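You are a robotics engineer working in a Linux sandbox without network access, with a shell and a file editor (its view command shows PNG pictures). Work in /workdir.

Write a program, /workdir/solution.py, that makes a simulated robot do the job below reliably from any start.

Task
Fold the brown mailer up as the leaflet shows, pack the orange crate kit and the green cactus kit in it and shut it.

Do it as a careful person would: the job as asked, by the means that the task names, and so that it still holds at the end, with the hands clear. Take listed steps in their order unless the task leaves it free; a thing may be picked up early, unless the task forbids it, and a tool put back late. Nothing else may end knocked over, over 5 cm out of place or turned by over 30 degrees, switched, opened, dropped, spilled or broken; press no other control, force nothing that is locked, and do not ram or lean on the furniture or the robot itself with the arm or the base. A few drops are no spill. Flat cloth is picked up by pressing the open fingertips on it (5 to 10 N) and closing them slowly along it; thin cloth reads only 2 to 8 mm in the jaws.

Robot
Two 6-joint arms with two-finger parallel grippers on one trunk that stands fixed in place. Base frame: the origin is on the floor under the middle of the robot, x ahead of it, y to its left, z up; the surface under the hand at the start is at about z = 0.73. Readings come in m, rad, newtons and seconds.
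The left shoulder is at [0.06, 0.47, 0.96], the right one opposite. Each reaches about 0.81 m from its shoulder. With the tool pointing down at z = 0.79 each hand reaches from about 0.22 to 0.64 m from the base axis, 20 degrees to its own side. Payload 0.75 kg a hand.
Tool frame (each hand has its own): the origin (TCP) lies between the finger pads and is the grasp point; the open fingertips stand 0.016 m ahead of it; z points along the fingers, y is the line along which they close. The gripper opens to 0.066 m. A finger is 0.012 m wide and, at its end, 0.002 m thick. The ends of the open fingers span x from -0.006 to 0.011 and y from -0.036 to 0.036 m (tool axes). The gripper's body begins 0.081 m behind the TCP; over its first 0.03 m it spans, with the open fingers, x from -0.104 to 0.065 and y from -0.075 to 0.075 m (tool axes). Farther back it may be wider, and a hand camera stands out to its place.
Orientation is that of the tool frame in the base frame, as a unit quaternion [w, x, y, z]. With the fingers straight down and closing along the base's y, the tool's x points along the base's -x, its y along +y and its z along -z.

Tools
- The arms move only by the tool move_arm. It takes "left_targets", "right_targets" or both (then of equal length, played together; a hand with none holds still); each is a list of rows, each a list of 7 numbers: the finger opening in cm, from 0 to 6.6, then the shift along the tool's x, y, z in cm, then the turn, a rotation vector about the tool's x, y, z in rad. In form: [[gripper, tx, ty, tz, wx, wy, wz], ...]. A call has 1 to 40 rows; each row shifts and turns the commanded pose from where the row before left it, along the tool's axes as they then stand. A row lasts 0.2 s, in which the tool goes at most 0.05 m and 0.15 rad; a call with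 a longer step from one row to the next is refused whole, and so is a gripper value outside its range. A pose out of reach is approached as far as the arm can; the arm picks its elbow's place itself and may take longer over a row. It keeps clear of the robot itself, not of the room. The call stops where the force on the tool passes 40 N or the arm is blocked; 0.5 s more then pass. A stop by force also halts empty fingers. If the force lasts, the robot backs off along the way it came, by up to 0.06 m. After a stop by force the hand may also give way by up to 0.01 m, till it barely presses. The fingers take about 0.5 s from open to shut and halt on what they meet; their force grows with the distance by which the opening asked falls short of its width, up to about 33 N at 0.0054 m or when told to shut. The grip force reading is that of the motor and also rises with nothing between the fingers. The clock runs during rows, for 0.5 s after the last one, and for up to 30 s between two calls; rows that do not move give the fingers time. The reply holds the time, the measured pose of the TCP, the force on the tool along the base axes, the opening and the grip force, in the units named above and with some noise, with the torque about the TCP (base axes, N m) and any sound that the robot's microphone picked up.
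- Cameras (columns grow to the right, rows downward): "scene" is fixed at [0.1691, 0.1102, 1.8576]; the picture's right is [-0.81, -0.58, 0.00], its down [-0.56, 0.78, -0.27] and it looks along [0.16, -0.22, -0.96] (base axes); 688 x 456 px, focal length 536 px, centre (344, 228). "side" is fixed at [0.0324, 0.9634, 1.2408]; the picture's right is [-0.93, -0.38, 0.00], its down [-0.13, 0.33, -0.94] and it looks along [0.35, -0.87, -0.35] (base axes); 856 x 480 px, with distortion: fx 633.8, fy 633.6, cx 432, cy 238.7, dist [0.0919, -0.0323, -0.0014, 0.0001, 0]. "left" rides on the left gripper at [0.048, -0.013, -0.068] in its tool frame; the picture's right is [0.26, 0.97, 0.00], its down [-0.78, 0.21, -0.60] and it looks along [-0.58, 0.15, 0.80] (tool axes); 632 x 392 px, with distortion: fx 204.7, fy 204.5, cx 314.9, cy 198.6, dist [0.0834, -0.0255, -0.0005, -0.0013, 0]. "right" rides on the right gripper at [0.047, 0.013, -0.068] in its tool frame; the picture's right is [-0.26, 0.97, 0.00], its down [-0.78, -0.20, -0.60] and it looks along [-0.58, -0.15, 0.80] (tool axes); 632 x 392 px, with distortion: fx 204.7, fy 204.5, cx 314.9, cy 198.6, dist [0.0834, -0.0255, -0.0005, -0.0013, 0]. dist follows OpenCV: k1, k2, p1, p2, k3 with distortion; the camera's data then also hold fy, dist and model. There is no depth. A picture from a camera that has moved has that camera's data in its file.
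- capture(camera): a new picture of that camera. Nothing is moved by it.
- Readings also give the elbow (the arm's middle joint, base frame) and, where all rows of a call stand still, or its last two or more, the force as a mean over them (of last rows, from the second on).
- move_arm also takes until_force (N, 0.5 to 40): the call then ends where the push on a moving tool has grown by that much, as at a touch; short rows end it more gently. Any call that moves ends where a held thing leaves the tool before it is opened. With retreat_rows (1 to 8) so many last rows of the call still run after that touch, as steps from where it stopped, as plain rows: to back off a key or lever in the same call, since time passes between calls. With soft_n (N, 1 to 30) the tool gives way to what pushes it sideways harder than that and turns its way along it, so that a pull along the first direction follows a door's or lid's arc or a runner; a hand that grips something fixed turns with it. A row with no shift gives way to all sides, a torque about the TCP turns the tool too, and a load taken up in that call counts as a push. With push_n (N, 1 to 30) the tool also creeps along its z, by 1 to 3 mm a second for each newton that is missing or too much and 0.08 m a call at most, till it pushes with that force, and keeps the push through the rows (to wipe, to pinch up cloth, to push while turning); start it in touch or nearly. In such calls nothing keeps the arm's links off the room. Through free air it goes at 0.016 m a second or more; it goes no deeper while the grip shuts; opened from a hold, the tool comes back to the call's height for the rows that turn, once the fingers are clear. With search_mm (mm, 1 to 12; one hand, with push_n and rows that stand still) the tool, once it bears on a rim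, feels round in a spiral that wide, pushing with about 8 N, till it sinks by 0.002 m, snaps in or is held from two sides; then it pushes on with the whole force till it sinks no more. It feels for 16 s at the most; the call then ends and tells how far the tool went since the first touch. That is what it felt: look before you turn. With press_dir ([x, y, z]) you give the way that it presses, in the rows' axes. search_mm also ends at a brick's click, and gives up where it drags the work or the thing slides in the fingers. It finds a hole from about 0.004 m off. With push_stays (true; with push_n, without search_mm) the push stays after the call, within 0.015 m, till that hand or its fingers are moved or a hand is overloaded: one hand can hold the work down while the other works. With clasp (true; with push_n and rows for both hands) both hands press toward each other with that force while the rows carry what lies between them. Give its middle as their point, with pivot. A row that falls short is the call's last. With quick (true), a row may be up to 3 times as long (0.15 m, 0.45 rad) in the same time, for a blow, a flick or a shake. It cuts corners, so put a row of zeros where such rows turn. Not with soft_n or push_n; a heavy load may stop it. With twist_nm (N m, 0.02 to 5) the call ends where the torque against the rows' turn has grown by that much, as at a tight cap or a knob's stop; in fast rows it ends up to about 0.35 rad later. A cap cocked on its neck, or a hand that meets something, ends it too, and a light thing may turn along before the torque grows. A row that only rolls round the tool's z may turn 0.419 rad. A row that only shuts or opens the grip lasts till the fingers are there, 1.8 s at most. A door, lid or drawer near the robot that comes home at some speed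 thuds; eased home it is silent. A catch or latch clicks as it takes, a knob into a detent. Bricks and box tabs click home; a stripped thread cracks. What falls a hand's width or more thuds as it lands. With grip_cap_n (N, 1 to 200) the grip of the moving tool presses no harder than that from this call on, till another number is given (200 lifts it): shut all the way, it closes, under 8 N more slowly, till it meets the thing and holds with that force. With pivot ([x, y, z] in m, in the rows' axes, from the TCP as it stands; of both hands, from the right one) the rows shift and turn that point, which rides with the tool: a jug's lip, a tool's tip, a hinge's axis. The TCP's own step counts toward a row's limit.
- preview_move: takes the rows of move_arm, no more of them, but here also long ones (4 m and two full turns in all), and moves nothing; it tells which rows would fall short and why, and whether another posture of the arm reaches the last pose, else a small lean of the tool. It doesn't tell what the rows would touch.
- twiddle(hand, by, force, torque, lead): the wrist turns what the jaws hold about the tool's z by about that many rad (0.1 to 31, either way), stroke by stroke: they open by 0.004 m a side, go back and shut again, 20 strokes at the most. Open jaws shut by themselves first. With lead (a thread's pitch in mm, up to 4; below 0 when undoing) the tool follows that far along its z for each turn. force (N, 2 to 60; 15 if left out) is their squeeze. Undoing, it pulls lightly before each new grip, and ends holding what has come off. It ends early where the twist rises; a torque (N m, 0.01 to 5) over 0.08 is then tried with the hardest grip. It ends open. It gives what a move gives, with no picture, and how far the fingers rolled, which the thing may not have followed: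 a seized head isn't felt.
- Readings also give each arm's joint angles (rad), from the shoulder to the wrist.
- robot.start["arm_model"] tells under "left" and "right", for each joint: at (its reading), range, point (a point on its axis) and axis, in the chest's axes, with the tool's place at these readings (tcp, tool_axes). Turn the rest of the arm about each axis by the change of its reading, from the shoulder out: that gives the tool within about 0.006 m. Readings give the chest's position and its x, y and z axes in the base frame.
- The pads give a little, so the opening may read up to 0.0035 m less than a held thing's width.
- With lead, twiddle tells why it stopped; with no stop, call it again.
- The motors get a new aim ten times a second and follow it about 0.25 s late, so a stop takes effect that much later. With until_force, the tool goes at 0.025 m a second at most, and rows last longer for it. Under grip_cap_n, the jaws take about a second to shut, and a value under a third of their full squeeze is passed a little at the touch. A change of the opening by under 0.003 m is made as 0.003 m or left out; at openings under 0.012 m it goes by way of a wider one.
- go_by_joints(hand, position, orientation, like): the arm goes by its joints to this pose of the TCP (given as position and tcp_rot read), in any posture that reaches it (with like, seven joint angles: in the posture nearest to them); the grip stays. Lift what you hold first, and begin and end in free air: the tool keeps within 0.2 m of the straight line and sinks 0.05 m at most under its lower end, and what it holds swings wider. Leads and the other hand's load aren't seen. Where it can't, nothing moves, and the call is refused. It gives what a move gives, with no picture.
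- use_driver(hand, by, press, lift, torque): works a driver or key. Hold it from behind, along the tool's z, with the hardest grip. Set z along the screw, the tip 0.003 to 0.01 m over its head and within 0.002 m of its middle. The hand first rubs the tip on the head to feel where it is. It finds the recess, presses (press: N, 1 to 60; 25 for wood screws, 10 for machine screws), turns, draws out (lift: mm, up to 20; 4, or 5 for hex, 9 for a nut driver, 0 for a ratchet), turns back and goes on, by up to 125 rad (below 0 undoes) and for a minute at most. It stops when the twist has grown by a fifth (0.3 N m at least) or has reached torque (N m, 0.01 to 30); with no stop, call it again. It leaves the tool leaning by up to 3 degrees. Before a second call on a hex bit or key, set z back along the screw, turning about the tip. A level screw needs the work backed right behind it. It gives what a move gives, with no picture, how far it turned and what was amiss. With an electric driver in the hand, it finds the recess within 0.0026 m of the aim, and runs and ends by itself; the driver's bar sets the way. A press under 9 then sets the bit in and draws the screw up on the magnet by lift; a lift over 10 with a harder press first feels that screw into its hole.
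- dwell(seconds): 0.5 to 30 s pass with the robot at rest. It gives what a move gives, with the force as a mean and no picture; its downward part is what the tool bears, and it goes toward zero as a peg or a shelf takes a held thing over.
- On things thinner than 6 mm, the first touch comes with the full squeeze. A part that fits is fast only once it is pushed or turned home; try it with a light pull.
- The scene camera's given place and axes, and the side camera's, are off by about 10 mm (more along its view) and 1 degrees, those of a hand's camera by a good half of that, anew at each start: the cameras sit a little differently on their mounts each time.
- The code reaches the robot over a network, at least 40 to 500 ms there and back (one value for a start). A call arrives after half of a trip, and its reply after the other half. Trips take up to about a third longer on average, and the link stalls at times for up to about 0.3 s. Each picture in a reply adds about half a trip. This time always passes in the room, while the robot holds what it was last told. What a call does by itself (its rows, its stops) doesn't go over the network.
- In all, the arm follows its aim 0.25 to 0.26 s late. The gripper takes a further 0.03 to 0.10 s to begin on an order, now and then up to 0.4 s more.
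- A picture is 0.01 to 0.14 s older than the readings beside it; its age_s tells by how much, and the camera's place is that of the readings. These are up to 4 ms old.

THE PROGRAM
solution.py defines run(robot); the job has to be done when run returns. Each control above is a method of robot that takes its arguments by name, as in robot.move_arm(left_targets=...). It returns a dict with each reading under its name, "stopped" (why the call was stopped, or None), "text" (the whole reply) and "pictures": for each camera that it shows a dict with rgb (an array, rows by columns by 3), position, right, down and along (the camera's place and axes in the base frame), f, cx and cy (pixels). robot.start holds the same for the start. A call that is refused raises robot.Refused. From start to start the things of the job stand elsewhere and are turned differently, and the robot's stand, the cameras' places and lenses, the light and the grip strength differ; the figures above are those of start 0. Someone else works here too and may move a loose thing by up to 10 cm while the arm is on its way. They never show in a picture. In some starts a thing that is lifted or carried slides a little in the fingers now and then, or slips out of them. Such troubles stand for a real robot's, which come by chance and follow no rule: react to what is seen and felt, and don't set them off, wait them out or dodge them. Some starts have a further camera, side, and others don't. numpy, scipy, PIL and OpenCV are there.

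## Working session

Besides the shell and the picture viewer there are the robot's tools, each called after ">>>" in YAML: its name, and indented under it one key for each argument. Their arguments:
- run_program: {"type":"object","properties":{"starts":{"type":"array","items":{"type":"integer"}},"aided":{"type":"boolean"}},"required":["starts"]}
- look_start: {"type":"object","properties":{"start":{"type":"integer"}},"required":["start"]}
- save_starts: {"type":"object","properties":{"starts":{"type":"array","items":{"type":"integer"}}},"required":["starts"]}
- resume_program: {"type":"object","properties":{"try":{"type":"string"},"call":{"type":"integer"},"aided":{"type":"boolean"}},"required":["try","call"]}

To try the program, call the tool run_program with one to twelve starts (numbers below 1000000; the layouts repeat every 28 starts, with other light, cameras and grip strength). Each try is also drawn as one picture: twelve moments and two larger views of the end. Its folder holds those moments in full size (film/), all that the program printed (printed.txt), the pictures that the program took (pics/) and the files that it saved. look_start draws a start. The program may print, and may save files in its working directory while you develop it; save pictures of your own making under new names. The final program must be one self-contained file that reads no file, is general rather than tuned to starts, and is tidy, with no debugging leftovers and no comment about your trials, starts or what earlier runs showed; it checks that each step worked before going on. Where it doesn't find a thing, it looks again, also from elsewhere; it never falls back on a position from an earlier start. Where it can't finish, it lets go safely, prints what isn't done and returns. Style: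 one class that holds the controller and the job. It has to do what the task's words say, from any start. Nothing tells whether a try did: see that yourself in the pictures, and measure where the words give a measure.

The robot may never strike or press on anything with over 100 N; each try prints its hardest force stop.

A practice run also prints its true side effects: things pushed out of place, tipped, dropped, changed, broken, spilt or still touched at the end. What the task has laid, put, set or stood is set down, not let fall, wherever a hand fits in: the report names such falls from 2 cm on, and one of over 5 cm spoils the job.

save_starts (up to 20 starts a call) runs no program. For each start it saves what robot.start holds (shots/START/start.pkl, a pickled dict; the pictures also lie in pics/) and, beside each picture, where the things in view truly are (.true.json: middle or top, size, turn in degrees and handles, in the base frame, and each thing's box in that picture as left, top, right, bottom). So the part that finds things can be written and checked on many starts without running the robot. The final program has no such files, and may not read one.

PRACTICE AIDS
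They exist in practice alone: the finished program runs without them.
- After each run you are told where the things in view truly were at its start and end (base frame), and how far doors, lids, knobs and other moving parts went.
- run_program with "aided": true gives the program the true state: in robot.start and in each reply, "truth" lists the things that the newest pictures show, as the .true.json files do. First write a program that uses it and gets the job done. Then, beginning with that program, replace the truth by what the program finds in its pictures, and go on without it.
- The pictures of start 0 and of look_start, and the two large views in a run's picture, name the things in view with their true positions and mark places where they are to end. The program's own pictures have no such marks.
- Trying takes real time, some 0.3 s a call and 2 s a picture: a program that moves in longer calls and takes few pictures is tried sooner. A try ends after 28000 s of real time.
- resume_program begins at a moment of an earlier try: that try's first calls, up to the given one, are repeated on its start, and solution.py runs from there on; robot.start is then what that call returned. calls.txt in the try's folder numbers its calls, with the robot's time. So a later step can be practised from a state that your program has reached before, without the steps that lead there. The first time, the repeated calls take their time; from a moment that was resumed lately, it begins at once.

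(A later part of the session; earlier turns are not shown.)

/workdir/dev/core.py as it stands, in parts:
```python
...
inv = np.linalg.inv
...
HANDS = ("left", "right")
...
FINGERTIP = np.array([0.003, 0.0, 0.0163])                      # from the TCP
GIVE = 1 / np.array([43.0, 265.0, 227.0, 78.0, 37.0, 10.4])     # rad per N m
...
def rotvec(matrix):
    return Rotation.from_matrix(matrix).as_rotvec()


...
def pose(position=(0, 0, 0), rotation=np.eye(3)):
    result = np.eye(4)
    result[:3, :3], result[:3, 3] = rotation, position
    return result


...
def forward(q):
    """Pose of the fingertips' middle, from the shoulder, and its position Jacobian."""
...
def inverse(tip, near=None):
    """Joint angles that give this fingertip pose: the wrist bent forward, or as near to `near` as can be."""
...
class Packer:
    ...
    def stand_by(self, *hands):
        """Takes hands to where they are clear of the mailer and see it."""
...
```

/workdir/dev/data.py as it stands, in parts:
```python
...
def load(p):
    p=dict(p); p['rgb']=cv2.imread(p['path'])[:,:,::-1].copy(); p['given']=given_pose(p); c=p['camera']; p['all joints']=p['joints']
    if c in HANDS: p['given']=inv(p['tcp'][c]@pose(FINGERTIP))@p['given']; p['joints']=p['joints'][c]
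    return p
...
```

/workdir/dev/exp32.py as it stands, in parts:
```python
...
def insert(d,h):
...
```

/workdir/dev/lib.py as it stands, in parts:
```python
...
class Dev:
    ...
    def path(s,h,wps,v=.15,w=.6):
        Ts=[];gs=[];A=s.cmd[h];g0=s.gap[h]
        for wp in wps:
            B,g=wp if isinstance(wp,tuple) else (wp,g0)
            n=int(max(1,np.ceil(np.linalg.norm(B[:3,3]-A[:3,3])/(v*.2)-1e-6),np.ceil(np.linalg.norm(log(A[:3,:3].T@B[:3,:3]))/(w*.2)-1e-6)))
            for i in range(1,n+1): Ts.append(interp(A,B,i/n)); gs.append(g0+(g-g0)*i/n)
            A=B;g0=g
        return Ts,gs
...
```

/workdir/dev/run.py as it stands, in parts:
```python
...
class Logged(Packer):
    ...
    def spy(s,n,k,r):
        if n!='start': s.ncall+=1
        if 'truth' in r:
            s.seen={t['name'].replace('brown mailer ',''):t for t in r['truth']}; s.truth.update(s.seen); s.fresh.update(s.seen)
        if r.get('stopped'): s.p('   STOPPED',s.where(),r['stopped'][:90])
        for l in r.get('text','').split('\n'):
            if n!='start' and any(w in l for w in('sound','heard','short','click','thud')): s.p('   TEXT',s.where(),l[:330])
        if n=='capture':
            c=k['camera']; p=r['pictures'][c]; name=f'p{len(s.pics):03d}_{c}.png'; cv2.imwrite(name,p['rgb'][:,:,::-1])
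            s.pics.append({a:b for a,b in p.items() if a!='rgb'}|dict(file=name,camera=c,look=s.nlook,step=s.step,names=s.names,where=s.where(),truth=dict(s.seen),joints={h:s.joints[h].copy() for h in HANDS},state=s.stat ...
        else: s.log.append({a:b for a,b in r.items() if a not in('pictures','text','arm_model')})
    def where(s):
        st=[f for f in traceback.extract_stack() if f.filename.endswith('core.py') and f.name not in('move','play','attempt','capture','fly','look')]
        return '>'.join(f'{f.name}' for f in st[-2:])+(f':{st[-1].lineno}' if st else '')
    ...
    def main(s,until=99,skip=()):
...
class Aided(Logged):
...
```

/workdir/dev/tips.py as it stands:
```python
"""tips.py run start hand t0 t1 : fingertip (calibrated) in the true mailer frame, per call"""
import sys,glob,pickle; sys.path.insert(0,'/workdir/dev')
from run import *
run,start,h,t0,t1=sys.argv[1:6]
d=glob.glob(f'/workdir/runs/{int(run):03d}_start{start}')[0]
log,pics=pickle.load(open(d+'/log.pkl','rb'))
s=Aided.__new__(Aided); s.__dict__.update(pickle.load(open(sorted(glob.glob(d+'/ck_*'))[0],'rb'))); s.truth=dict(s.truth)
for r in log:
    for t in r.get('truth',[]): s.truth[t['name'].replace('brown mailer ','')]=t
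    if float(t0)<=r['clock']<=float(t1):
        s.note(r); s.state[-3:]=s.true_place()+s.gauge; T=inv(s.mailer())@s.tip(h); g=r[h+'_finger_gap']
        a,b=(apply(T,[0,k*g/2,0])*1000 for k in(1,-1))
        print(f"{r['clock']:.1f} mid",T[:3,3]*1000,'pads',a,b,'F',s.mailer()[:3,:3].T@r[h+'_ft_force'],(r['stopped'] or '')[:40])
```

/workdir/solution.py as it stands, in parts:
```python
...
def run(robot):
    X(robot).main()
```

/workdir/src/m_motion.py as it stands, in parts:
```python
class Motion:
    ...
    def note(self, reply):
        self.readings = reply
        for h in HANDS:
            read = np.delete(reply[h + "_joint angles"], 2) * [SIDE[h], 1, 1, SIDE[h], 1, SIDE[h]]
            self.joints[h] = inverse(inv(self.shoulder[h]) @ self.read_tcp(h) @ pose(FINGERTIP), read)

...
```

```bash
cd /workdir && for r in 105 104 103 102 101 100; do grep -l "raise_side>pry" runs/${r}_start133/log.txt; done; grep -n "pry" runs/10[0-6]_start133/log.txt runs/083_start1*/log.txt | cut -c1-220; cat src/r_walls.py
```

```text
runs/105_start133/log.txt
runs/100_start133/log.txt
runs/100_start133/log.txt:5:287 458s look35 raise_side>pry:751 | 382,-25,-100 F=73 B=63 lfe=77 lbe=79 rw=-3 rfe=75 rbe=78
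runs/105_start133/log.txt:37:306 494s look36 raise_side>pry:751 | 397,-23,-101 F=81 B=58 lfe=86 lbe=85 rfe=83 rbe=84
runs/106_start133/log.txt:5:307 495s look36 raise_side>pry:751 | 396,-23,-101 F=82 B=58 lfe=86 lbe=85 rfe=83 rbe=84
runs/106_start133/log.txt:35:410 664s look44 raise_side>pry:751 | 391,-13,-91 F=88 B=89 lfe=86 lbe=85 ro=90 rt=79 ri=100 rfe=90 rbe=90
runs/083_start123/log.txt:34:177 228s look26 lift_lid>pry:744 | 337,-41,-93 
runs/083_start133/log.txt:17:96 144s look12 lift_lid>pry:744 | 341,-38,-92 
# Where the box stands for its walls, for rolling its sides and for packing: each is limited by the arms' reach.
WALLS_AT, EARS_AT, SIDES_AT, PACKING_AT = (0.378, -0.05), (0.4, -0.04), (0.397, -0.028), (0.365, -0.015)
# Pushing the lid over from behind. By the back wall's angle: the fingertip's radius, azimuth, slope and roll.
PUSH = np.array([(42, 104, 189, 14, 24), (60, 90, 196, 16, 22), (80, 72, 201, 22, 24), (100, 60, 202, 23, 24),
                 (120, 55, 205, 28, 24), (140, 52, 206, 33, 27), (170, 50, 207, 39, 28)], float)


class Walls:
    def lift_lid(self):
        """Bends a wing up as a handle and lifts the lid and the back wall by it."""
        def handle(back, gap=0, depth=22):
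            point = self.on("right", "wing", (76.5 + depth, 180, 1.5), {"back": back, "wing": 90})
            return self.spot("right", point, 90, 84 - 0.62 * back, 0), gap

        key = self.swinger("right", "wing", 183, 90)
        self.fly(gap=OPEN, left=self.spot("left", (100, 100, 120), 160, 70, 70),
                 right=self.spot("right", (150, 120, 90), 180, 79, 90))
        self.hold("left", (40, 170), 150, 57, 60)
        self.fold.update(back=0, lid=0)
        if self.fold["right wing"] < 20:
            self.pry("right", key, 55.5, 80, 9)
            self.fold["right wing"] = 36
        self.fly(gap=OPEN, right=key(75, 45, 15)[0])
        self.look("right wing")
        expect(self.fold["right wing"] > 15, "the wing did not come up")
        self.move(speed=0.15, right=[key(72, 8), key(45, 12)])
        self.move(speed=0.08, right=[key(45, 35, gap=0.06), key(45, 55, gap=0.05), key(45, 70, gap=0.04),
                                     handle(0, 0.02, 30), handle(0, 0.012)])
        self.fold["right wing"] = 90
        expect(self.pinch("right"), "the jaws missed the wing")
        self.lift("left", by=30)
        self.hold("left", (55, -20), 175, 58, 0)
        self.move(speed=0.07, rest=10, right=[handle(a) for a in np.linspace(0, 98, 11)[1:]])
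        self.move(speed=0.07, right=[handle(a) for a in np.linspace(98, 45, 6)[1:]])
        self.grip("right", 0.03)
        self.fold.update({"back": 42, "right wing": 52})
        self.move(right=(handle(45)[0] @ pose(mm(0, 0, -60)), 0.05))
        self.stand_by("right")
        self.look("back", "right wing")
        if self.fold["back"] > 30:
            self.drag("left", WALLS_AT)
        self.lift("left", by=50)
        self.stand_by("left")
        return self.fold["back"] > 30

    def lever_front(self):
        """Starts the front wall: one fingertip stands on the floor while the other squeezes the edge and tilts up."""
        def edge(radius, height):
            return self.swinger("right", "front", 45, -90, 81)(radius, 0, height)[0]

        def tilted(angle, gap=0.065):
            tool = self.spot("right", (0, 0, 0), 90, 87.4 + angle, -90)[:3, :3]
            across = tool[:, 1] * np.sign(tool[:, 1] @ out)
            return pose(pad - across * 0.033 if angle < 0 else pad - out * 0.0655 + mm(0, 0, 3) + across * gap / 2, tool)

        self.fly(gap=OPEN, left=self.spot("left", (170, -20, 110), 180, 80, 0),
                 right=[self.spot("right", (130, -20, 130), 180, 85, 0), self.spot("right", (60, -80, 80), 90, 85, -90),
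                        edge(72.5, 25)])
        self.look()
        self.move(speed=0.04, right=[edge(72.5, -1.5), edge(54.5, -1.5)])
        out, down, tip = self.toward("right", [0, -1, 0]), np.array([0, 0, -19.0]), self.tip("right")
        pad = np.r_[(tip[:3, 3] + tip[:3, 1] * np.sign(tip[:3, 1] @ out) * 0.033)[:2], TABLE]
        self.move(right=[(tilted(-5), OPEN, down / 2), (tilted(-2), OPEN, down), (tilted(0), OPEN, down)])
        for top in (26, 36, 36):
            self.move(grip=9, right=(tilted(0), 0.044, down))
            gap = self.readings["right_finger_gap"]
            self.move(grip=15, spin=0.5, rest=2, right=[(tilted(a, gap), 0.044, down) for a in np.linspace(1.5, top, 7)])
            self.move(spin=0.6, right=[(tilted(top - 14, gap), 0.044, down), (tilted(top - 20), OPEN, down),
                                       (tilted(0), OPEN, down)])
        self.move(grip=200, speed=0.1, right=[tilted(0), shifted(tilted(0), out * 0.008 + mm(0, 0, 50))])
        self.fold["front"] = 23
        self.fly(right=[self.spot("right", (110, -70, 100), 90, 85, -90), self.spot("right", (160, -20, 130), 180, 85, 0)])
        self.look("front")
        return self.fold["front"] > 12

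    def fold_back(self):
        """Pushes the back wall far over; the lid meets the holding hand and bends back instead of going along."""
        def at(angle, x=48):
            radius, *tool = (np.interp(angle, PUSH[:, 0], column) for column in PUSH.T[1:])
            point = self.on("right", "back", (x, 56.5 + radius, -3), {"back": angle})
            push = np.interp(angle, [start, 90, 115, 130], [0, 2, 2.5, 5])
            return self.spot("right", point, *tool), 0, push * self.toward("right", turn(0, angle)[:, 2])

        start = min(self.fold["back"], self.fold["back"] + self.fold["lid"] / 2)
        self.fly(gap=0, right=[self.spot("right", (170, 0, 120), 190, 60, 60),
                               self.spot("right", (180, 80, 110), 190, 30, 40), at(start - 10, 170)[0]],
                 left=[self.spot("left", (130, -30, 110), 180, 80, 0), self.spot("left", (30, -45, 80), 90, 65, -90)])
        self.hold("left", (0, -40), 90, 56, -90, force=20)
        self.drag("left", WALLS_AT, 0.025)
        self.move(speed=0.1, right=[at(start - 10, 160)[0], at(start - 10)[0]])
        self.move(speed=0.07, rest=15, right=[at(a) for a in np.linspace(start, 165, 14)])
        self.move(speed=0.1, right=[at(a)[0] for a in np.linspace(165, 66, 8)[1:]])
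        self.move(right=at(66, 170)[0])
        self.fold.update(back=74, lid=-10)
        self.lift("left", by=75)
        self.fly(left=self.spot("left", (60, -95, 85), 90, 79, -90), right=self.spot("right", (190, 40, 120), 190, 40, 50))
        self.look("back", "lid")
        return self.fold["back"] > 64

    def fold_front(self):
        """Sweeps the front wall up and presses it far over, until it stays nearly upright."""
        def at(angle, gap=OPEN, off=0, depth=14):
            key = self.swinger("left", "front", 55, -90)
            if angle >= 79:
                return key(63.5 - depth, angle, gap=gap)[:2]
            frame = key(63.5, angle, gap=gap)[0]
            across = frame[:3, 1] * np.sign(frame[2, 1])
            frame = shifted(frame, (frame[:3, 2] * depth - across * off) / 1000)
            return shifted(frame, [0, 0, max(TABLE + 0.001 - frame[2, 3] + across[2] * gap / 2, 0)]), gap

        def push(angle):
            force = np.interp(angle, [start, start + 12], [0, 3]) * turn(0, -angle)[:, 2]
            force[1] += np.interp(angle, [20, 35, 70], [1.5, 2, 0])
            return *at(angle, np.interp(angle, [40, 90], [OPEN, 0.025])), self.toward("left", force)

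        self.fly(left=self.spot("left", (55, -95, 85), 90, 79, -90),
                 right=[self.spot("right", (180, 30, 120), 190, 45, 55), self.spot("right", (100, 20, 90), 180, 55, 80)])
        self.hold("right", (70, 24), 178, 56, 83, force=21)
        for force in (14, 20, 25, 30):
            start = min(self.fold["front"], 70)
            self.move(speed=0.1, left=[at(start, off=9, depth=-25), at(start, off=9)])
            self.move(speed=0.07, left=[push(a) for a in np.linspace(start, 157, 16)])
            self.move(rest=8, left=(*at(157, 0.025), [0, 0, -force]))
            self.probe(f"press {force}")
            self.move(speed=0.08, left=[at(a, 0.025) for a in np.linspace(157, 68, 6)] + [at(68, 0.04, depth=-25)])
            self.fold.update({"front": 84, "left front ear": -30, "right front ear": -30})
            self.look("front", "left front ear", "right front ear")
            if self.fold["front"] >= 84:
                break
        self.fly(left=[self.spot("left", (130, -70, 130), 90, 79, -90), self.spot("left", (170, -20, 140), 180, 80, 0)])
        self.lift("right", by=20)
        self.move(right=self.beside("right", self.goal["right"][0], 45, -20, 60))
        self.stand_by(*HANDS)
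        self.look("front")
        return self.fold["front"] >= 80

    def hold_floor(self, hand, x, y, slope, place, within):
        """Stands two fingertips on the floor between the walls, and keeps the box in its place."""
        self.fly(gap=0.026, **{hand: [self.spot(hand, (150, 0, 130), 180, 60, 90),
                                      self.spot(hand, (x + 25, y, 120), 172, slope, 180)]})
        self.hold(hand, (x, y), 172, slope, 180, gap=0.026, force=18)
        self.drag(hand, place, within)

    def leave_floor(self, hand):
        self.lift(hand, by=100)
        self.fly(**{hand: self.spot(hand, (150, 0, 130), 180, 60, 90)})

    def fold_ears(self, hand):
        """Folds one end's ears in, and lays the wing flat again that served as a handle."""
        wing, ears = own(hand, "wing"), [own(hand, wall + " ear") for wall in ("back", "front")]
        self.hold_floor(OTHER[hand], 5, -10, 72, EARS_AT, 0.012)
        if self.fold[wing] > 14:
            self.fly(**{hand: self.spot(hand, (190, 20, 190), 180, 60, 20)})
            self.crease(hand, "wing", (112, 186), 232, 1, -32, -2, 86 - self.fold["back"])
            self.stand_by(hand)
        self.fly(gap=0, **{hand: self.spot(hand, (190, 30, 85), 180, 31, 25)})
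        for wall, ear in zip(("back", "front"), ears):
            if self.fold[ear] < 55:
                self.fold_ear(hand, wall)
        self.leave_floor(OTHER[hand])
        self.stand_by(*HANDS)
        self.look(wing, *ears, "back", "front")
        return self.fold[wing] < 14 and min(self.fold[ear] for ear in ears) > 55

    def fold_ear(self, hand, wall):
        ear, sign = wall + " ear", 1 if wall == "back" else -1

        def at(angle, *by):
            lean = np.interp(angle, [0, 40], [self.fold[wall], 83])
            point = self.on(hand, ear, (128, sign * 79, -3), {ear: angle, wall: lean})
            point[2] = 22
            frame = self.spot(hand, point, 180 + sign * np.interp(angle, [0, 90, 170], [8, -5, -24]), 35, 25)
            return self.beside(hand, frame, *by) if by else frame

        start = self.angle(hand, ear) - 22
        self.fly(gap=0, **{hand: at(start, *ray(start + 12) * [40, -40 * sign], 20)})
        self.look(wall)
        self.move(speed=0.15, **{hand: at(start)})
        for part in np.array_split(np.linspace(start + 15, 174, 14), 4):
            self.move(speed=0.07, **{hand: [at(a) for a in part]})
            self.probe("ear")
            expect(self.lag(hand) < 0.02 and self.lag(OTHER[hand]) < 0.015, f"the {ear} is stuck")
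        self.move(speed=0.06, **{hand: [at(a) for a in np.linspace(174, 70, 5)[1:]]})
        self.move(**{hand: at(70, 70, 0, 35)})
        self.fold[own(hand, ear)] = 87
        self.fold[wall] -= 6
```

```bash
cd /workdir && python3 dev/tips.py 106 133 right 494 516; echo; python3 dev/tips.py 106 133 left 664 680; sed -n 30,45p runs/106_start133/log.txt | cut -c1-200; cat src/a_base.py
```

```text
495.2 mid [189.1   0.1  35. ] pads [156.7   0.3  41.6] [221.5  -0.1  28.3] F [ 3.5 -5.   3.2] 
498.9 mid [186.4  -0.8   6.9] pads [154.   -0.6  13.5] [218.8  -1.    0.4] F [ 8.3 -4.7  5.4] 
500.5 mid [185.4  -0.8   6.7] pads [153.   -0.8  13.3] [217.8  -0.8   0.2] F [19.2 -4.6 10.5] 
502.8 mid [173.1  -2.4  44.6] pads [140.6  -2.1  51. ] [205.5  -2.8  38.3] F [10.4  0.6 -1.8] 
504.3 mid [187.5  -3.1  68.4] pads [155.1  -2.1  74.9] [219.9  -4.   61.9] F [-4.3  3.6 -5.4] 
506.4 mid [234.1  -1.6   3.9] pads [234.1  -1.6   3.9] [234.1  -1.6   3.9] F [-0.2 -2.4  4. ] 
510.9 mid [ 94.3  -2.6 106.2] pads [ 94.3  -2.6 106.2] [ 94.3  -2.6 106.2] F [ 7.1 -4.8  2.7] 
512.8 mid [190.9  -5.7  63.3] pads [190.9  -5.7  63.3] [190.9  -5.7  63.3] F [-2.3  0.9  3.7] 
514.2 mid [259.4 -18.7  94. ] pads [238.1 -17.5 112.6] [280.7 -19.8  75.5] F [-3.3  5.6 -6. ] 

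664.4 mid [-185.     5.6   46.7] pads [-217.     4.8   39.4] [-153.     6.4   54. ] F [-3.7 -5.5  2.9] 
667.9 mid [-177.9    9.    17.8] pads [-209.9    9.6   10.5] [-145.8    8.3   25.1] F [-5.8 -5.6  3.1] 
669.4 mid [-150.5   -2.    20.7] pads [-182.3    1.    13. ] [-118.7   -4.9   28.4] F [-5.1 -4.4  1. ] 
671.7 mid [-146.9   -4.6   55.6] pads [-178.8   -2.1   48.2] [-115.    -7.2   63. ] F [ 0.2  1.1 -5.5] 
673.2 mid [-176.8    7.7   79. ] pads [-208.8    8.6   71.7] [-144.8    6.7   86.2] F [ 7.6  6.7 -4.5] 
675.5 mid [-221.7   13.    14.5] pads [-221.7   13.    14.5] [-221.7   13.    14.5] F [-1.1 -4.8  4.8] 
679.9 mid [-77.9   3.1 120.1] pads [-77.9   3.1 120.1] [-77.9   3.1 120.1] F [-5.8 -6.8  2.1] 
387 633s look41 fold_side:1360 | 403,-17,-98 F=88 B=91 L=-7 lfe=86 ro=90 rt=80 ri=100 rw=-4 rfe=90 rbe=90
390 639s   clamped le2,4,11 g40.7 re-4,2,-0 g8.4 CLICK | 403,-11,-97 F=88 B=90 L=-7 lfe=86 lbe=85 ro=90 rt=80 ri=100 rw=-4 rfe=90 rbe=90
398 648s look42 fold_side:1365 | 395,-12,-89 lfe=86 lbe=85 ro=90 rt=79 ri=100 rw=-4 rfe=90 rbe=90
== 12 fold the left side wall (call 399, 652s, real 321s cpu 2s)
404 657s look43 hold_floor>hold:704 | 395,-12,-89 F=88 B=90 L=-7 lfe=86 lbe=85 ro=90 rt=79 ri=100 rw=-4 rfe=90 rbe=90
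410 664s look44 raise_side>pry:751 | 391,-13,-91 F=88 B=89 lfe=86 lbe=85 ro=90 rt=79 ri=100 rfe=90 rbe=90
421 684s look45 fold_side>raise_side:1173 | 391,-11,-90 F=88 B=89 L=-8 lfe=86 lbe=85 ro=90 rt=79 ri=100 rw=-4 rfe=90 rbe=90
GAVE UP the jaws missed the side flap
import re

import cv2
import numpy as np
from scipy.spatial.transform import Rotation

inv = np.linalg.inv
norm = np.linalg.norm
rad = np.radians

HANDS = ("left", "right")
SIDE = {"left": -1, "right": 1}      # which end of the mailer a hand works at
OTHER = {"left": "right", "right": "left"}
TABLE = 0.73

# The arm: link lengths, and how its soft joints give and stick.
UPPER_ARM, FOREARM, HAND, UPPER_ARM_BEND = 0.3058, 0.3, 0.1998, 0.1974
FINGERTIP = np.array([0.003, 0.0, 0.0163])                      # from the TCP
GIVE = 1 / np.array([43.0, 265.0, 227.0, 78.0, 37.0, 10.4])     # rad per N m
STICK = np.array([5.5, 11.0, 9.0, 0.0, 4.0, 0.0]) / 1000        # rad
OPEN = 0.066
BODY = np.array([(-112, 0, -100), (-112, 0, -166), (60, 0, -80), (0, 75, -131), (0, -75, -131)]) / 1000
PLATE = (0.195, 0.85)                                           # the robot's own plate: up to this x and z


def rot(vector):
    return cv2.Rodrigues(np.array(vector, float))[0]


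def rotvec(matrix):
    return Rotation.from_matrix(matrix).as_rotvec()


def turn(axis, degrees):
    """Rotation about x, y or z (axis 0, 1 or 2)."""
    return rot(np.eye(3)[axis] * rad(degrees))


def facing(azimuth, slope, roll):
    """A tool that points toward an azimuth and down by a slope. At roll 0 its camera is underneath."""
    return turn(2, azimuth) @ turn(1, 90 + slope) @ turn(2, roll)


def pose(position=(0, 0, 0), rotation=np.eye(3)):
    result = np.eye(4)
    result[:3, :3], result[:3, 3] = rotation, position
    return result


def nudge(six):
    return pose(six[:3], rot(six[3:]))


def apply(frame, points):
    return np.asarray(points) @ frame[:3, :3].T + frame[:3, 3]


def shifted(frame, by):
    return pose(frame[:3, 3] + by, frame[:3, :3])


def between(a, b, share):
    swing = rotvec(a[:3, :3].T @ b[:3, :3])
    return pose(a[:3, 3] + share * (b - a)[:3, 3], a[:3, :3] @ rot(share * swing))


def apart(a, b):
    """Distance and angle between two poses."""
    return norm((b - a)[:3, 3]), norm(rotvec(a[:3, :3].T @ b[:3, :3]))


def unit(vector):
    return np.asarray(vector, float) / norm(vector)


def mm(*values):
    return np.array(values, float) / 1000


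def ray(degrees):
    return np.array([np.cos(rad(degrees)), np.sin(rad(degrees))])


def raised(frame, height):
    return shifted(frame, mm(0, 0, height))


def expect(condition, trouble):
    if not condition:
        raise RuntimeError(trouble)


def wrap(angle):
    return (angle + np.pi) % (2 * np.pi) - np.pi


def forward(q):
    """Pose of the fingertips' middle, from the shoulder, and its position Jacobian."""
    waist = rot([0, 0, q[0]])
    elbow = waist @ rot([0, q[1] + UPPER_ARM_BEND, 0]) @ [0, 0, UPPER_ARM]
    fore = waist @ rot([0, q[1] + q[2], 0])
    wrist = elbow + fore[:, 2] * FOREARM
    rolled = fore @ rot([0, 0, q[3]])
    tool = rolled @ rot([0, q[4], 0]) @ rot([0, 0, q[5]])
    tip = wrist + tool @ (FINGERTIP + [0, 0, HAND])
    axes = [waist[:, 2], waist[:, 1], waist[:, 1], fore[:, 2], rolled[:, 1], tool[:, 2]]
    levers = tip - np.array([np.zeros(3), np.zeros(3), elbow, wrist, wrist, wrist])
    return pose(tip, tool), np.cross(axes, levers).T


def inverse(tip, near=None):
    """Joint angles that give this fingertip pose: the wrist bent forward, or as near to `near` as can be."""
    tool = tip[:3, :3]
    wrist = tip[:3, 3] - tool @ (FINGERTIP + [0, 0, HAND])
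    cosine = (wrist @ wrist - UPPER_ARM ** 2 - FOREARM ** 2) / (2 * UPPER_ARM * FOREARM)
    bend = np.arccos(np.clip(cosine, -1, 1))
    lean = np.arctan2(norm(wrist[:2]), wrist[2]) - np.arctan2(
        FOREARM * np.sin(bend), UPPER_ARM + FOREARM * np.cos(bend))
    waist = np.arctan2(wrist[1], wrist[0])
    m = (rot([0, 0, waist]) @ rot([0, lean + bend, 0])).T @ tool
    angles = np.array([np.arctan2(m[1, 2], m[0, 2]), np.arccos(np.clip(m[2, 2], -1, 1)),
                       np.arctan2(m[2, 1], -m[2, 0])])
    flipped = wrap(angles * [1, -1, 1] + [np.pi, 0, np.pi])
    best = angles if near is None else min(angles, flipped, key=lambda a: np.abs(a - near[3:]).sum())
    return np.r_[waist, lean - UPPER_ARM_BEND, bend + UPPER_ARM_BEND, best]
```

```bash
cd /workdir && cat > tmp/t.py <<'E'
import sys,glob,pickle; sys.path.insert(0,'/workdir/dev')
from run import *
for f in sorted(glob.glob('/workdir/runs/10[567]_start133/ck_*'),key=lambda f:(f.split('/')[3],float(f[:-4].split('_')[-1])))[::4]+sorted(glob.glob('/workdir/runs/107_start133/ck_*')):
    c=pickle.load(open(f,'rb')); print(f[14:17],f.split('ck_')[1],*[str((c['trail'][h][:,[0,1,2,4]]*1000).round(0).ravel()) for h in HANDS])
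E
python3 tmp/t.py
```

```text
105 08_313.6.pkl [  3.   6.   2.   1.  -3. -15.  -8.  -4.] [  1.   6.  11.   4.  -9. -14.  -9.  -4.]
105 09_386.7.pkl [  2.   6.   2.   4.  -3. -16. -11.  -4.] [  0.  10.   6.  -0. -10. -10. -19.  -0.]
105 09_402.3.pkl [  2.   6.   2.   4.  -3. -16. -11.  -4.] [ -2.  10.   7.   2. -10. -10. -19.  -0.]
105 10_423.1.pkl [  3.   6.  -1.   5.  -4. -16. -11.  -2.] [  1.  10.   7.   1. -10.  -9. -16.  -0.]
105 10_446.2.pkl [  3.   5.  -0.   6.  -3. -16. -12.  -2.] [  2.   8.   7.  -1. -10.  -9. -10.  -2.]
105 10_461.1.pkl [  3.   5.   3.   6.  -2. -18. -12.  -3.] [  2.   8.   7.  -1. -10.  -9. -10.  -2.]
105 11_572.5.pkl [  2.  11.   2.   8.  -4. -17. -22.  -0.] [  0.   9.   5.  -2. -11.  -6.  -9.  -7.]
105 11_580.8.pkl [  2.  11.   2.   8.  -4. -17. -22.  -0.] [  0.   9.   5.  -2. -11.  -6.  -9.  -7.]
106 11_561.5.pkl [  2.   4.   4.  -1.  -4. -17. -14.  -3.] [  4.  10.   4.  -2. -11.  -5.  -8.  -7.]
106 11_581.2.pkl [  2.   4.   4.  -1.  -4. -17. -14.  -3.] [  2.   9.   5.  -2. -11.  -5.  -8.  -9.]
106 11_598.0.pkl [  2.   4.   4.  -1.  -4. -17. -14.  -3.] [  2.   9.   5.  -2. -11.  -5.  -8.  -9.]
106 11_611.9.pkl [  2.   4.   4.  -1.  -4. -17. -14.  -3.] [  2.   9.   5.  -2. -11.  -5.  -8.  -9.]
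106 12_651.5.pkl [  1.   4.   4.   3.  -4. -10. -13.   0.] [  2.   9.   8.   3. -12. -16.  -8.  -9.]
107 12_656.4.pkl [  1.   4.   7.   3.  -6.  -7. -13.   4.] [ -0.   5.   8.   5. -12. -16.  -8.  -9.]
107 12_652.9.pkl [  1.   4.   4.   3.  -4. -10. -13.   0.] [  2.   9.   8.   3. -12. -16.  -8.  -9.]
107 12_654.1.pkl [  1.   4.   7.   3.  -6.  -7. -13.   4.] [ -0.   5.   8.   5. -12. -16.  -8.  -9.]
107 12_655.3.pkl [  1.   4.   7.   3.  -6.  -7. -13.   4.] [ -0.   5.   8.   5. -12. -16.  -8.  -9.]
107 12_656.4.pkl [  1.   4.   7.   3.  -6.  -7. -13.   4.] [ -0.   5.   8.   5. -12. -16.  -8.  -9.]
```

```bash
cd /workdir && python3 - <<'E'
import re
s=open('dev/run.py').read()
s=s.replace("else: s.log.append({a:b for a,b in r.items() if a not in('pictures','text','arm_model')})","else: s.log.append({a:b for a,b in r.items() if a not in('pictures','arm_model')}|dict(call=n,args=k,ncall=s.ncall,where=s.where(),aim=dict(getattr(s,'aim',{})),goal=dict(getattr(s,'goal',{})),state=getattr(s,'state',np.zeros(1)).copy()))")
open('dev/run.py','w').write(s)
E
cat > tmp/t.py <<'E'
import sys,glob,pickle; sys.path.insert(0,'/workdir/dev')
from run import *
log,pics=pickle.load(open('/workdir/runs/107_start133/log.pkl','rb'))
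for r in log:
    print(f"{r['clock']:.1f}",np.array(r['left_position'])*1000,np.round(r['left_joint angles'],3).tolist(),r['left_ft_force'],r['left_moment'])
E
python3 tmp/t.py; ls runs/107_start133/film
```

```text
651.5 [423.6 177.6 912.7] [0.569, 0.337, 0.0, 1.646, 0.3, 1.007, -0.38] [3.6, -2.0, -1.9] [0.08, -0.01, -0.12]
652.9 [423.6 177.6 912.8] [0.569, 0.337, 0.0, 1.646, 0.3, 1.007, -0.38] [3.2, -2.8, -1.6] [0.1, -0.02, -0.13]
654.1 [386.7 176.4 909.9] [0.634, 0.23, 0.0, 1.82, 0.284, 0.88, -0.171] [8.4, -4.6, -1.7] [0.0, 0.05, -0.08]
655.3 [380.6 182.  902. ] [0.637, 0.236, 0.0, 1.836, 0.265, 0.89, -0.143] [0.6, 0.4, 2.9] [-0.06, -0.06, -0.05]
656.4 [380.2 182.6 901.2] [0.637, 0.237, 0.0, 1.838, 0.264, 0.894, -0.143] [-1.0, 1.2, 1.9] [-0.09, -0.08, -0.07]
660.7 [379.9 182.7 900.3] [0.637, 0.237, 0.0, 1.838, 0.262, 0.894, -0.141] [-2.0, 2.3, 2.1] [-0.1, -0.08, -0.05]
662.0 [379.8 182.7 900.1] [0.639, 0.239, 0.0, 1.838, 0.262, 0.894, -0.141] [-1.4, 1.7, 2.5] [-0.09, -0.07, -0.07]
665.8 [379.7 182.7 899.5] [0.639, 0.239, 0.0, 1.838, 0.262, 0.894, -0.141] [-1.4, 1.8, 1.4] [-0.09, -0.05, -0.04]
667.5 [364.8 183.  844.7] [0.714, 0.349, 0.0, 1.859, 0.117, 0.843, 0.525] [-2.5, 3.8, 2.4] [-0.09, -0.05, -0.02]
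668.8 [385.1 180.6 772.2] [0.677, 0.541, 0.0, 1.838, 0.178, 0.661, 0.429] [-6.4, 3.4, 2.9] [0.05, 0.07, 0.03]
672.5 [392.5 178.9 750.2] [0.667, 0.611, 0.0, 1.803, 0.201, 0.634, 0.368] [-12.7, 12.1, 18.7] [0.56, -0.08, 0.34]
674.0 [392.5 178.5 749.7] [0.67, 0.614, 0.0, 1.799, 0.185, 0.635, 0.377] [-6.7, 21.1, 20.8] [1.36, 0.33, 0.2]
676.4 [392.8 168.9 774.6] [0.691, 0.576, 0.0, 1.758, 0.154, 0.724, 0.426] [0.5, 11.8, -3.3] [0.12, -0.13, -0.12]
677.9 [391.7 177.1 799.6] [0.672, 0.503, 0.0, 1.782, 0.162, 0.768, 0.421] [5.7, -6.0, -3.9] [-0.05, -0.06, 0.04]
680.1 [386.  233.9 736.3] [0.291, 0.667, 0.0, 2.072, 1.353, 0.747, -1.073] [-6.8, 6.9, 14.5] [-0.04, 0.11, -0.18]
681.9 [395.2 221.9 738.7] [0.321, 0.668, 0.0, 2.042, 1.37, 0.724, -1.014] [2.6, -1.7, 1.1] [-0.14, 0.16, 0.06]
685.5 [388.4  85.8 841.2] [0.646, 0.499, 0.0, 1.829, 1.126, 0.649, -0.387] [-5.6, 5.2, 2.5] [-0.08, 0.01, -0.07]
687.6 [387.2 183.5 796.3] [0.429, 0.508, 0.0, 2.044, 1.272, 0.712, -0.787] [1.0, -1.1, 4.0] [0.12, -0.02, 0.08]
689.1 [378.3 253.7 820.7] [0.284, 0.354, 0.0, 2.155, 1.035, 0.761, -0.691] [6.2, -2.9, -5.9] [0.03, -0.12, 0.03]
693.7 [367.8 140.3 768.7] [0.545, 0.602, 0.0, 2.051, 1.567, 0.658, -1.002] [-5.2, 2.1, 5.5] [0.17, 0.02, 0.08]
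695.2 [368.4 140.3 769.7] [0.543, 0.604, 0.0, 2.047, 1.567, 0.665, -1.004] [-4.5, 2.4, 3.6] [0.05, 0.0, -0.02]
00_475s.png
01_503s.png
02_534s.png
03_563s.png
04_594s.png
05_626s.png
06_626s.png
07_661s.png
08_662s.png
09_669s.png
10_689s.png
11_695s.png
```

```bash
cd /workdir && cat > solution.py <<'E'
import sys; sys.path.insert(0,'/workdir/dev')
from run import *
class X(Aided):
    def attempt(s,what,step,*a):
        if s.step==12: s.stand_by(*HANDS)
        if not step(*a): raise RuntimeError('check failed')
    def pry(s,*a):
        Aided.pry(s,*a); raise RuntimeError('stop')
def run(robot):
    X(robot).main()
E
```

```text
(no output)
```

>>> resume_program:
  try: "106_start133"
  call: 398
  aided: true

```text
start 133: the program ran to its end; ended at 678 s after 19 calls; force stops 0; side effects: mailer is still touched; picture: runs/108_start133/film.png
truly, at the start (base frame, m): brown mailer middle [0.297, -0.045, 0.731], turned -93.0 degrees; orange crate kit middle [0.491, 0.193, 0.738], turned -96.0 degrees; brown mailer inside top [0.301, -0.046, 0.733], turned -93.0 degrees; green cactus kit middle [0.346, 0.296, 0.739], turned -103.0 degrees; brown mailer left inner wall middle [0.308, 0.143, 0.731], turned to 0.0 degrees (shut 90.0, open 0.0); brown mailer left wall top middle [0.306, 0.109, 0.731], turned to 0.0 degrees (shut 90.0, open 0.0); brown mailer left outer wall middle [0.304, 0.074, 0.731], turned to -0.0 degrees (shut 90.0, open 0.0); pink-potted cactus middle [0.43, 0.365, 0.753], turned -81.0 degrees; brown mailer left back ear middle [0.39, 0.059, 0.731], turned to 0.0 degrees (shut 90.0, open 0.0); blue-potted cactus middle [0.49, 0.365, 0.745], turned -63.0 degrees; brown mailer left lid wing middle [0.477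, 0.044, 0.731], turned to 0.0 degrees (shut 90.0, open 0.0); brown mailer left front ear middle [0.217, 0.07, 0.731], turned to -0.0 degrees (shut 90.0, open 0.0); red-potted cactus middle [0.43, 0.425, 0.745], turned -90.0 degrees; brown mailer front wall middle [0.209, -0.04, 0.731], turned to 0.0 degrees (shut 90.0, open 0.0); white-potted cactus middle [0.55, 0.365, 0.749], turned -45.0 degrees; brown mailer right outer wall middle [0.29, -0.165, 0.731], turned to -0.0 degrees (shut 90.0, open 0.0)
truly, at the end (base frame, m): brown mailer middle [0.392, -0.014, 0.731], turned -91.0 degrees; orange crate kit middle [0.345, 0.414, 0.738], turned 45.0 degrees; brown mailer inside top [0.396, -0.014, 0.733], turned -91.0 degrees; green cactus kit middle [0.346, 0.296, 0.739], turned -103.0 degrees; brown mailer right inner wall middle [0.391, -0.095, 0.765], turned to 100.4 degrees (shut 90.0, open 0.0); brown mailer front wall middle [0.334, -0.013, 0.763], turned to 88.2 degrees (shut 90.0, open 0.0); brown mailer left inner wall middle [0.395, 0.175, 0.732], turned to -0.1 degrees (shut 90.0, open 0.0); brown mailer right back ear middle [0.422, -0.099, 0.762], turned to 89.5 degrees (shut 90.0, open 0.0); brown mailer right wall top middle [0.391, -0.099, 0.795], turned to 78.9 degrees (shut 90.0, open 0.0); brown mailer back wall middle [0.449, -0.015, 0.763], turned to 89.3 degrees (shut 90.0, open 0.0); brown mailer left wall top middle [0.394, 0.141, 0.732], turned to -0.2 degrees (shut 90.0, open 0.0); brown mailer left outer wall middle [0.394, 0.106, 0.732], turned to 0.3 degrees (shut 90.0, open 0.0); brown mailer left front ear middle [0.361, 0.073, 0.762], turned to 86.0 degrees (shut 90.0, open 0.0); brown mailer left back ear middle [0.425, 0.073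, 0.762], turned to 85.2 degrees (shut 90.0, open 0.0); brown mailer left lid wing middle [0.458, 0.086, 0.849], turned to 0.2 degrees (shut 90.0, open 0.0); brown mailer lid middle [0.457, -0.015, 0.849], turned to -7.6 degrees (shut 90.0, open 0.0)
truly, parts that move: brown mailer left inner wall turns from 90 (shut) to 0 (open) degrees: 0 at the start, -0.1 to 12.3 on the way, -0.1 at the end; brown mailer left wall top turns from 90 (shut) to 0 (open) degrees: 0 at the start, -0.2 to 11.6 on the way, -0.2 at the end; brown mailer left outer wall turns from 90 (shut) to 0 (open) degrees: -0 at the start, -0 to 0.3 on the way, 0.3 at the end; brown mailer left back ear turns from 90 (shut) to 0 (open) degrees: 0 at the start, 0 to 85.3 on the way, 85.2 at the end; brown mailer left lid wing turns from 90 (shut) to 0 (open) degrees: 0 at the start, 0 to 0.2 on the way, 0.2 at the end; brown mailer left front ear turns from 90 (shut) to 0 (open) degrees: -0 at the start, -0 to 86.1 on the way, 86 at the end; brown mailer front wall turns from 90 (shut) to 0 (open) degrees: 0 at the start, 0 to 88.2 on the way, 88.2 at the end; brown mailer right outer wall turns from 90 (shut) to 0 (open) degrees: -0 at the start, -0 to 89.7 on the way, 89.6 at the end
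```

```bash
cd /workdir && cat > dev/cmd.py <<'E'
"""cmd.py run start hand [t0 t1]: aim as reckoned vs. as estimated from the wrench"""
import sys,glob,pickle; sys.path.insert(0,'/workdir/dev')
from run import *
def full_jac(q):
    T,J=forward(q); A=[]
    for i in range(6):
        d=np.zeros(6); d[i]=1e-5; A.append(rotvec(forward(q+d)[0][:3,:3]@T[:3,:3].T)/1e-5)
    return T,J,np.array(A).T
if __name__=='__main__':
    run,start,h=sys.argv[1:4]; t0,t1=(map(float,sys.argv[4:6]) if len(sys.argv)>4 else (0,1e9))
    d=glob.glob(f'/workdir/runs/{int(run):03d}_start{start}')[0]
    log,pics=pickle.load(open(d+'/log.pkl','rb'))
    s=Aided.__new__(Aided); s.__dict__.update(pickle.load(open(sorted(glob.glob(d+'/ck_*'))[0],'rb')))
    for r in log:
        if not r['aim'] or not t0<=r['clock']<=t1: continue
        s.note(r); q=s.joints[h]; T,J,A=full_jac(q); F=np.array(r[h+'_ft_force']); M=np.array(r[h+'_moment'])+np.cross(-T[:3,:3]@FINGERTIP,F)
        qc=q-GIVE*(J.T@F+A.T@M); qa=inverse(inv(s.shoulder[h])@r['aim'][h]@pose(FINGERTIP),q)
        print(f"{r['clock']:.1f} {r['call'][:4]} {r['where'][-22:]:22s} aim-meas",(forward(qa)[0]-T)[:3,3]*1000,'est-aim',(forward(qc)[0]-forward(qa)[0])[:3,3]*1000,(qc-qa)*1000,'F',F)
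E
python3 dev/cmd.py 108 133 left; python3 dev/cmd.py 108 133 right
```

```text
652.9 dwel                        aim-meas [-2.9  3.3 -7. ] est-aim [-0.2  0.6  6.5] [ 10.  -13.6   2.1 -22.6   8.2  18.2] F [ 3.2 -2.8 -1.6]
654.1 move stand_by:706           aim-meas [-6.2  3.5 -5.3] est-aim [-11.7  -2.7   0.9] [ -9.4  -3.6   2.1 -24.4  34.4  33.1] F [ 8.3 -4.7 -1.6]
655.2 go_b stand_by>resync:526    aim-meas [-0.6 -2.3  2. ] est-aim [-4.9  1.7 -5.9] [-2.3  6.3 10.6 -3.1  3.1  1. ] F [0.9 0.5 2.9]
656.4 go_b stand_by>resync:526    aim-meas [ 0.7 -3.3  4.3] est-aim [ 1.5  1.1 -4.1] [  4.    8.1   3.3  -1.7 -10.2  -0.9] F [-2.1  2.3  1.4]
660.6 move d_side>hold_floor:1117 aim-meas [ 1.  -3.2  4.8] est-aim [ 0.4  1.7 -5.5] [ 3.8  9.4  6.1 -1.9 -9.1 -0.2] F [-1.7  2.   1.9]
661.9 move hold_floor>hold:715    aim-meas [ 1.1 -3.2  5.1] est-aim [-1.6 -0.1 -5.5] [-1.8  8.9  6.8 -3.3 -8.7  2.8] F [-1.1  2.1  1.5]
665.8 move hold_floor>hold:718    aim-meas [ 1.4 -3.2  5.4] est-aim [-0.9  1.  -5.7] [-0.5  8.7  7.4  0.8 -9.   2. ] F [-1.3  1.8  1.3]
667.5 move fold_side:1336         aim-meas [ 3.5 -4.2  4.4] est-aim [-2.2 -0.2 -5.1] [ -1.8   6.9   9.6  -6.9 -14.3   4.6] F [-2.1  3.   3.2]
668.8 move raise_side>pry:762     aim-meas [ 9.  -2.3  5.9] est-aim [ 5.  -0.4 -2.6] [  3.5   6.3   1.8   2.3 -29.3  -3.7] F [-6.   3.6  3. ]
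672.5 move raise_side>pry:764     aim-meas [  4.  -11.    1.1] est-aim [13.1 -8.1 -1.1] [ -1.8   7.3   0.2  -2.2 -80.9  25.9] F [-14.2  13.4  19.2]
674.1 move raise_side>pry:770     aim-meas [ -8.8 -38.1   6.4] est-aim [ -5.2 -21.8  -3.2] [-49.7  11.6   1.1   8.2 -75.6   8.5] F [-8.7 22.6 20.3]
676.4 move raise_side>pry:771     aim-meas [ -8.6 -32.9  19.5] est-aim [-17.   -9.6 -11.9] [-42.6  20.1  12.1   2.4 -20.9  -4.7] F [ 2.1 11.6 -2.5]
678.0 move raise_side>pry:772     aim-meas [ 4.9 -1.7 13.9] est-aim [-17.2  10.3 -15.5] [-4.3 27.8 11.9  2.4 47.1  5.2] F [ 7.1 -6.5 -5.7]
652.9 dwel                        aim-meas [ 2.7 -6.8  7.8] est-aim [-14.1   1.3 -12. ] [ 13.4  27.2   2.5   6.2  38.4 -12.7] F [ 6.5  5.1 -0.5]
654.1 move stand_by:706           aim-meas [ 2.9 -2.7  3.6] est-aim [10.7  4.8  1.9] [ -3.5   2.7  -3.5  14.4 -47.6  -9.2] F [-6.6 -4.1 -0.6]
655.2 go_b stand_by>resync:526    aim-meas [ 2.8 -2.9  3.5] est-aim [9.7 5.4 1.3] [ -1.3   3.9  -3.6  14.1 -46.1  -6.5] F [-6.3 -4.2 -0.1]
656.4 go_b stand_by>resync:526    aim-meas [ 2.7 -0.4  4.6] est-aim [-2.  -3.  -6.9] [-1.2  9.5  9.1 -5.2 -3.5  1. ] F [-0.6  0.5  2. ]
660.6 move d_side>hold_floor:1117 aim-meas [3.4 5.2 9.8] est-aim [ 9.3  1.3 -1.6] [ -7.3   7.6   0.6   2.2 -40.2  -4.1] F [-5.9 -6.7  0.2]
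661.9 move hold_floor>hold:715    aim-meas [4.1 6.9 7.2] est-aim [ 4.1  1.  -2. ] [  0.9   5.9  -0.7 -11.1 -24.1  16.9] F [-4.9 -6.9  3.2]
665.8 move hold_floor>hold:718    aim-meas [-12.8 -11.7 -24.2] est-aim [-8.2  1.6 -4.6] [13.4  7.3  2.8  1.   3.1 11. ] F [-2.7 -5.8 23.7]
667.5 move fold_side:1336         aim-meas [-12.8 -11.7 -24.2] est-aim [-1.9 -4.  -4.8] [-2.8  6.8  4.  -1.8  4.7 13.3] F [-3.3 -4.3 23.1]
668.8 move raise_side>pry:762     aim-meas [-12.8 -11.7 -24.1] est-aim [-3.8 -2.2 -4.2] [ 3.   5.9  3.1 -5.4  5.2 17.8] F [-2.8 -4.4 22.5]
672.5 move raise_side>pry:764     aim-meas [-13.  -11.7 -24. ] est-aim [-5.5 -0.7 -4.2] [ 6.4  6.8  1.3 -2.7  7.8 14.7] F [-1.6 -3.7 22.2]
674.1 move raise_side>pry:770     aim-meas [-27.4   7.3 -18.4] est-aim [-19.9   7.5  -7.8] [ 38.8  12.9   4.8   2.8  -3.4 -10.8] F [ -1.4 -13.3  26.5]
676.4 move raise_side>pry:771     aim-meas [-23.3   2.  -20. ] est-aim [-19.8   3.8  -8.3] [33.8 12.   5.2 -6.7 12.3 12. ] F [ 0.2 -9.2 24.5]
678.0 move raise_side>pry:772     aim-meas [-12.8 -12.7 -24.1] est-aim [-12.9  -7.3 -10.4] [ 6.5 12.6 11.1 -6.4 28.2  5.1] F [ 0.9  0.1 23.2]
```

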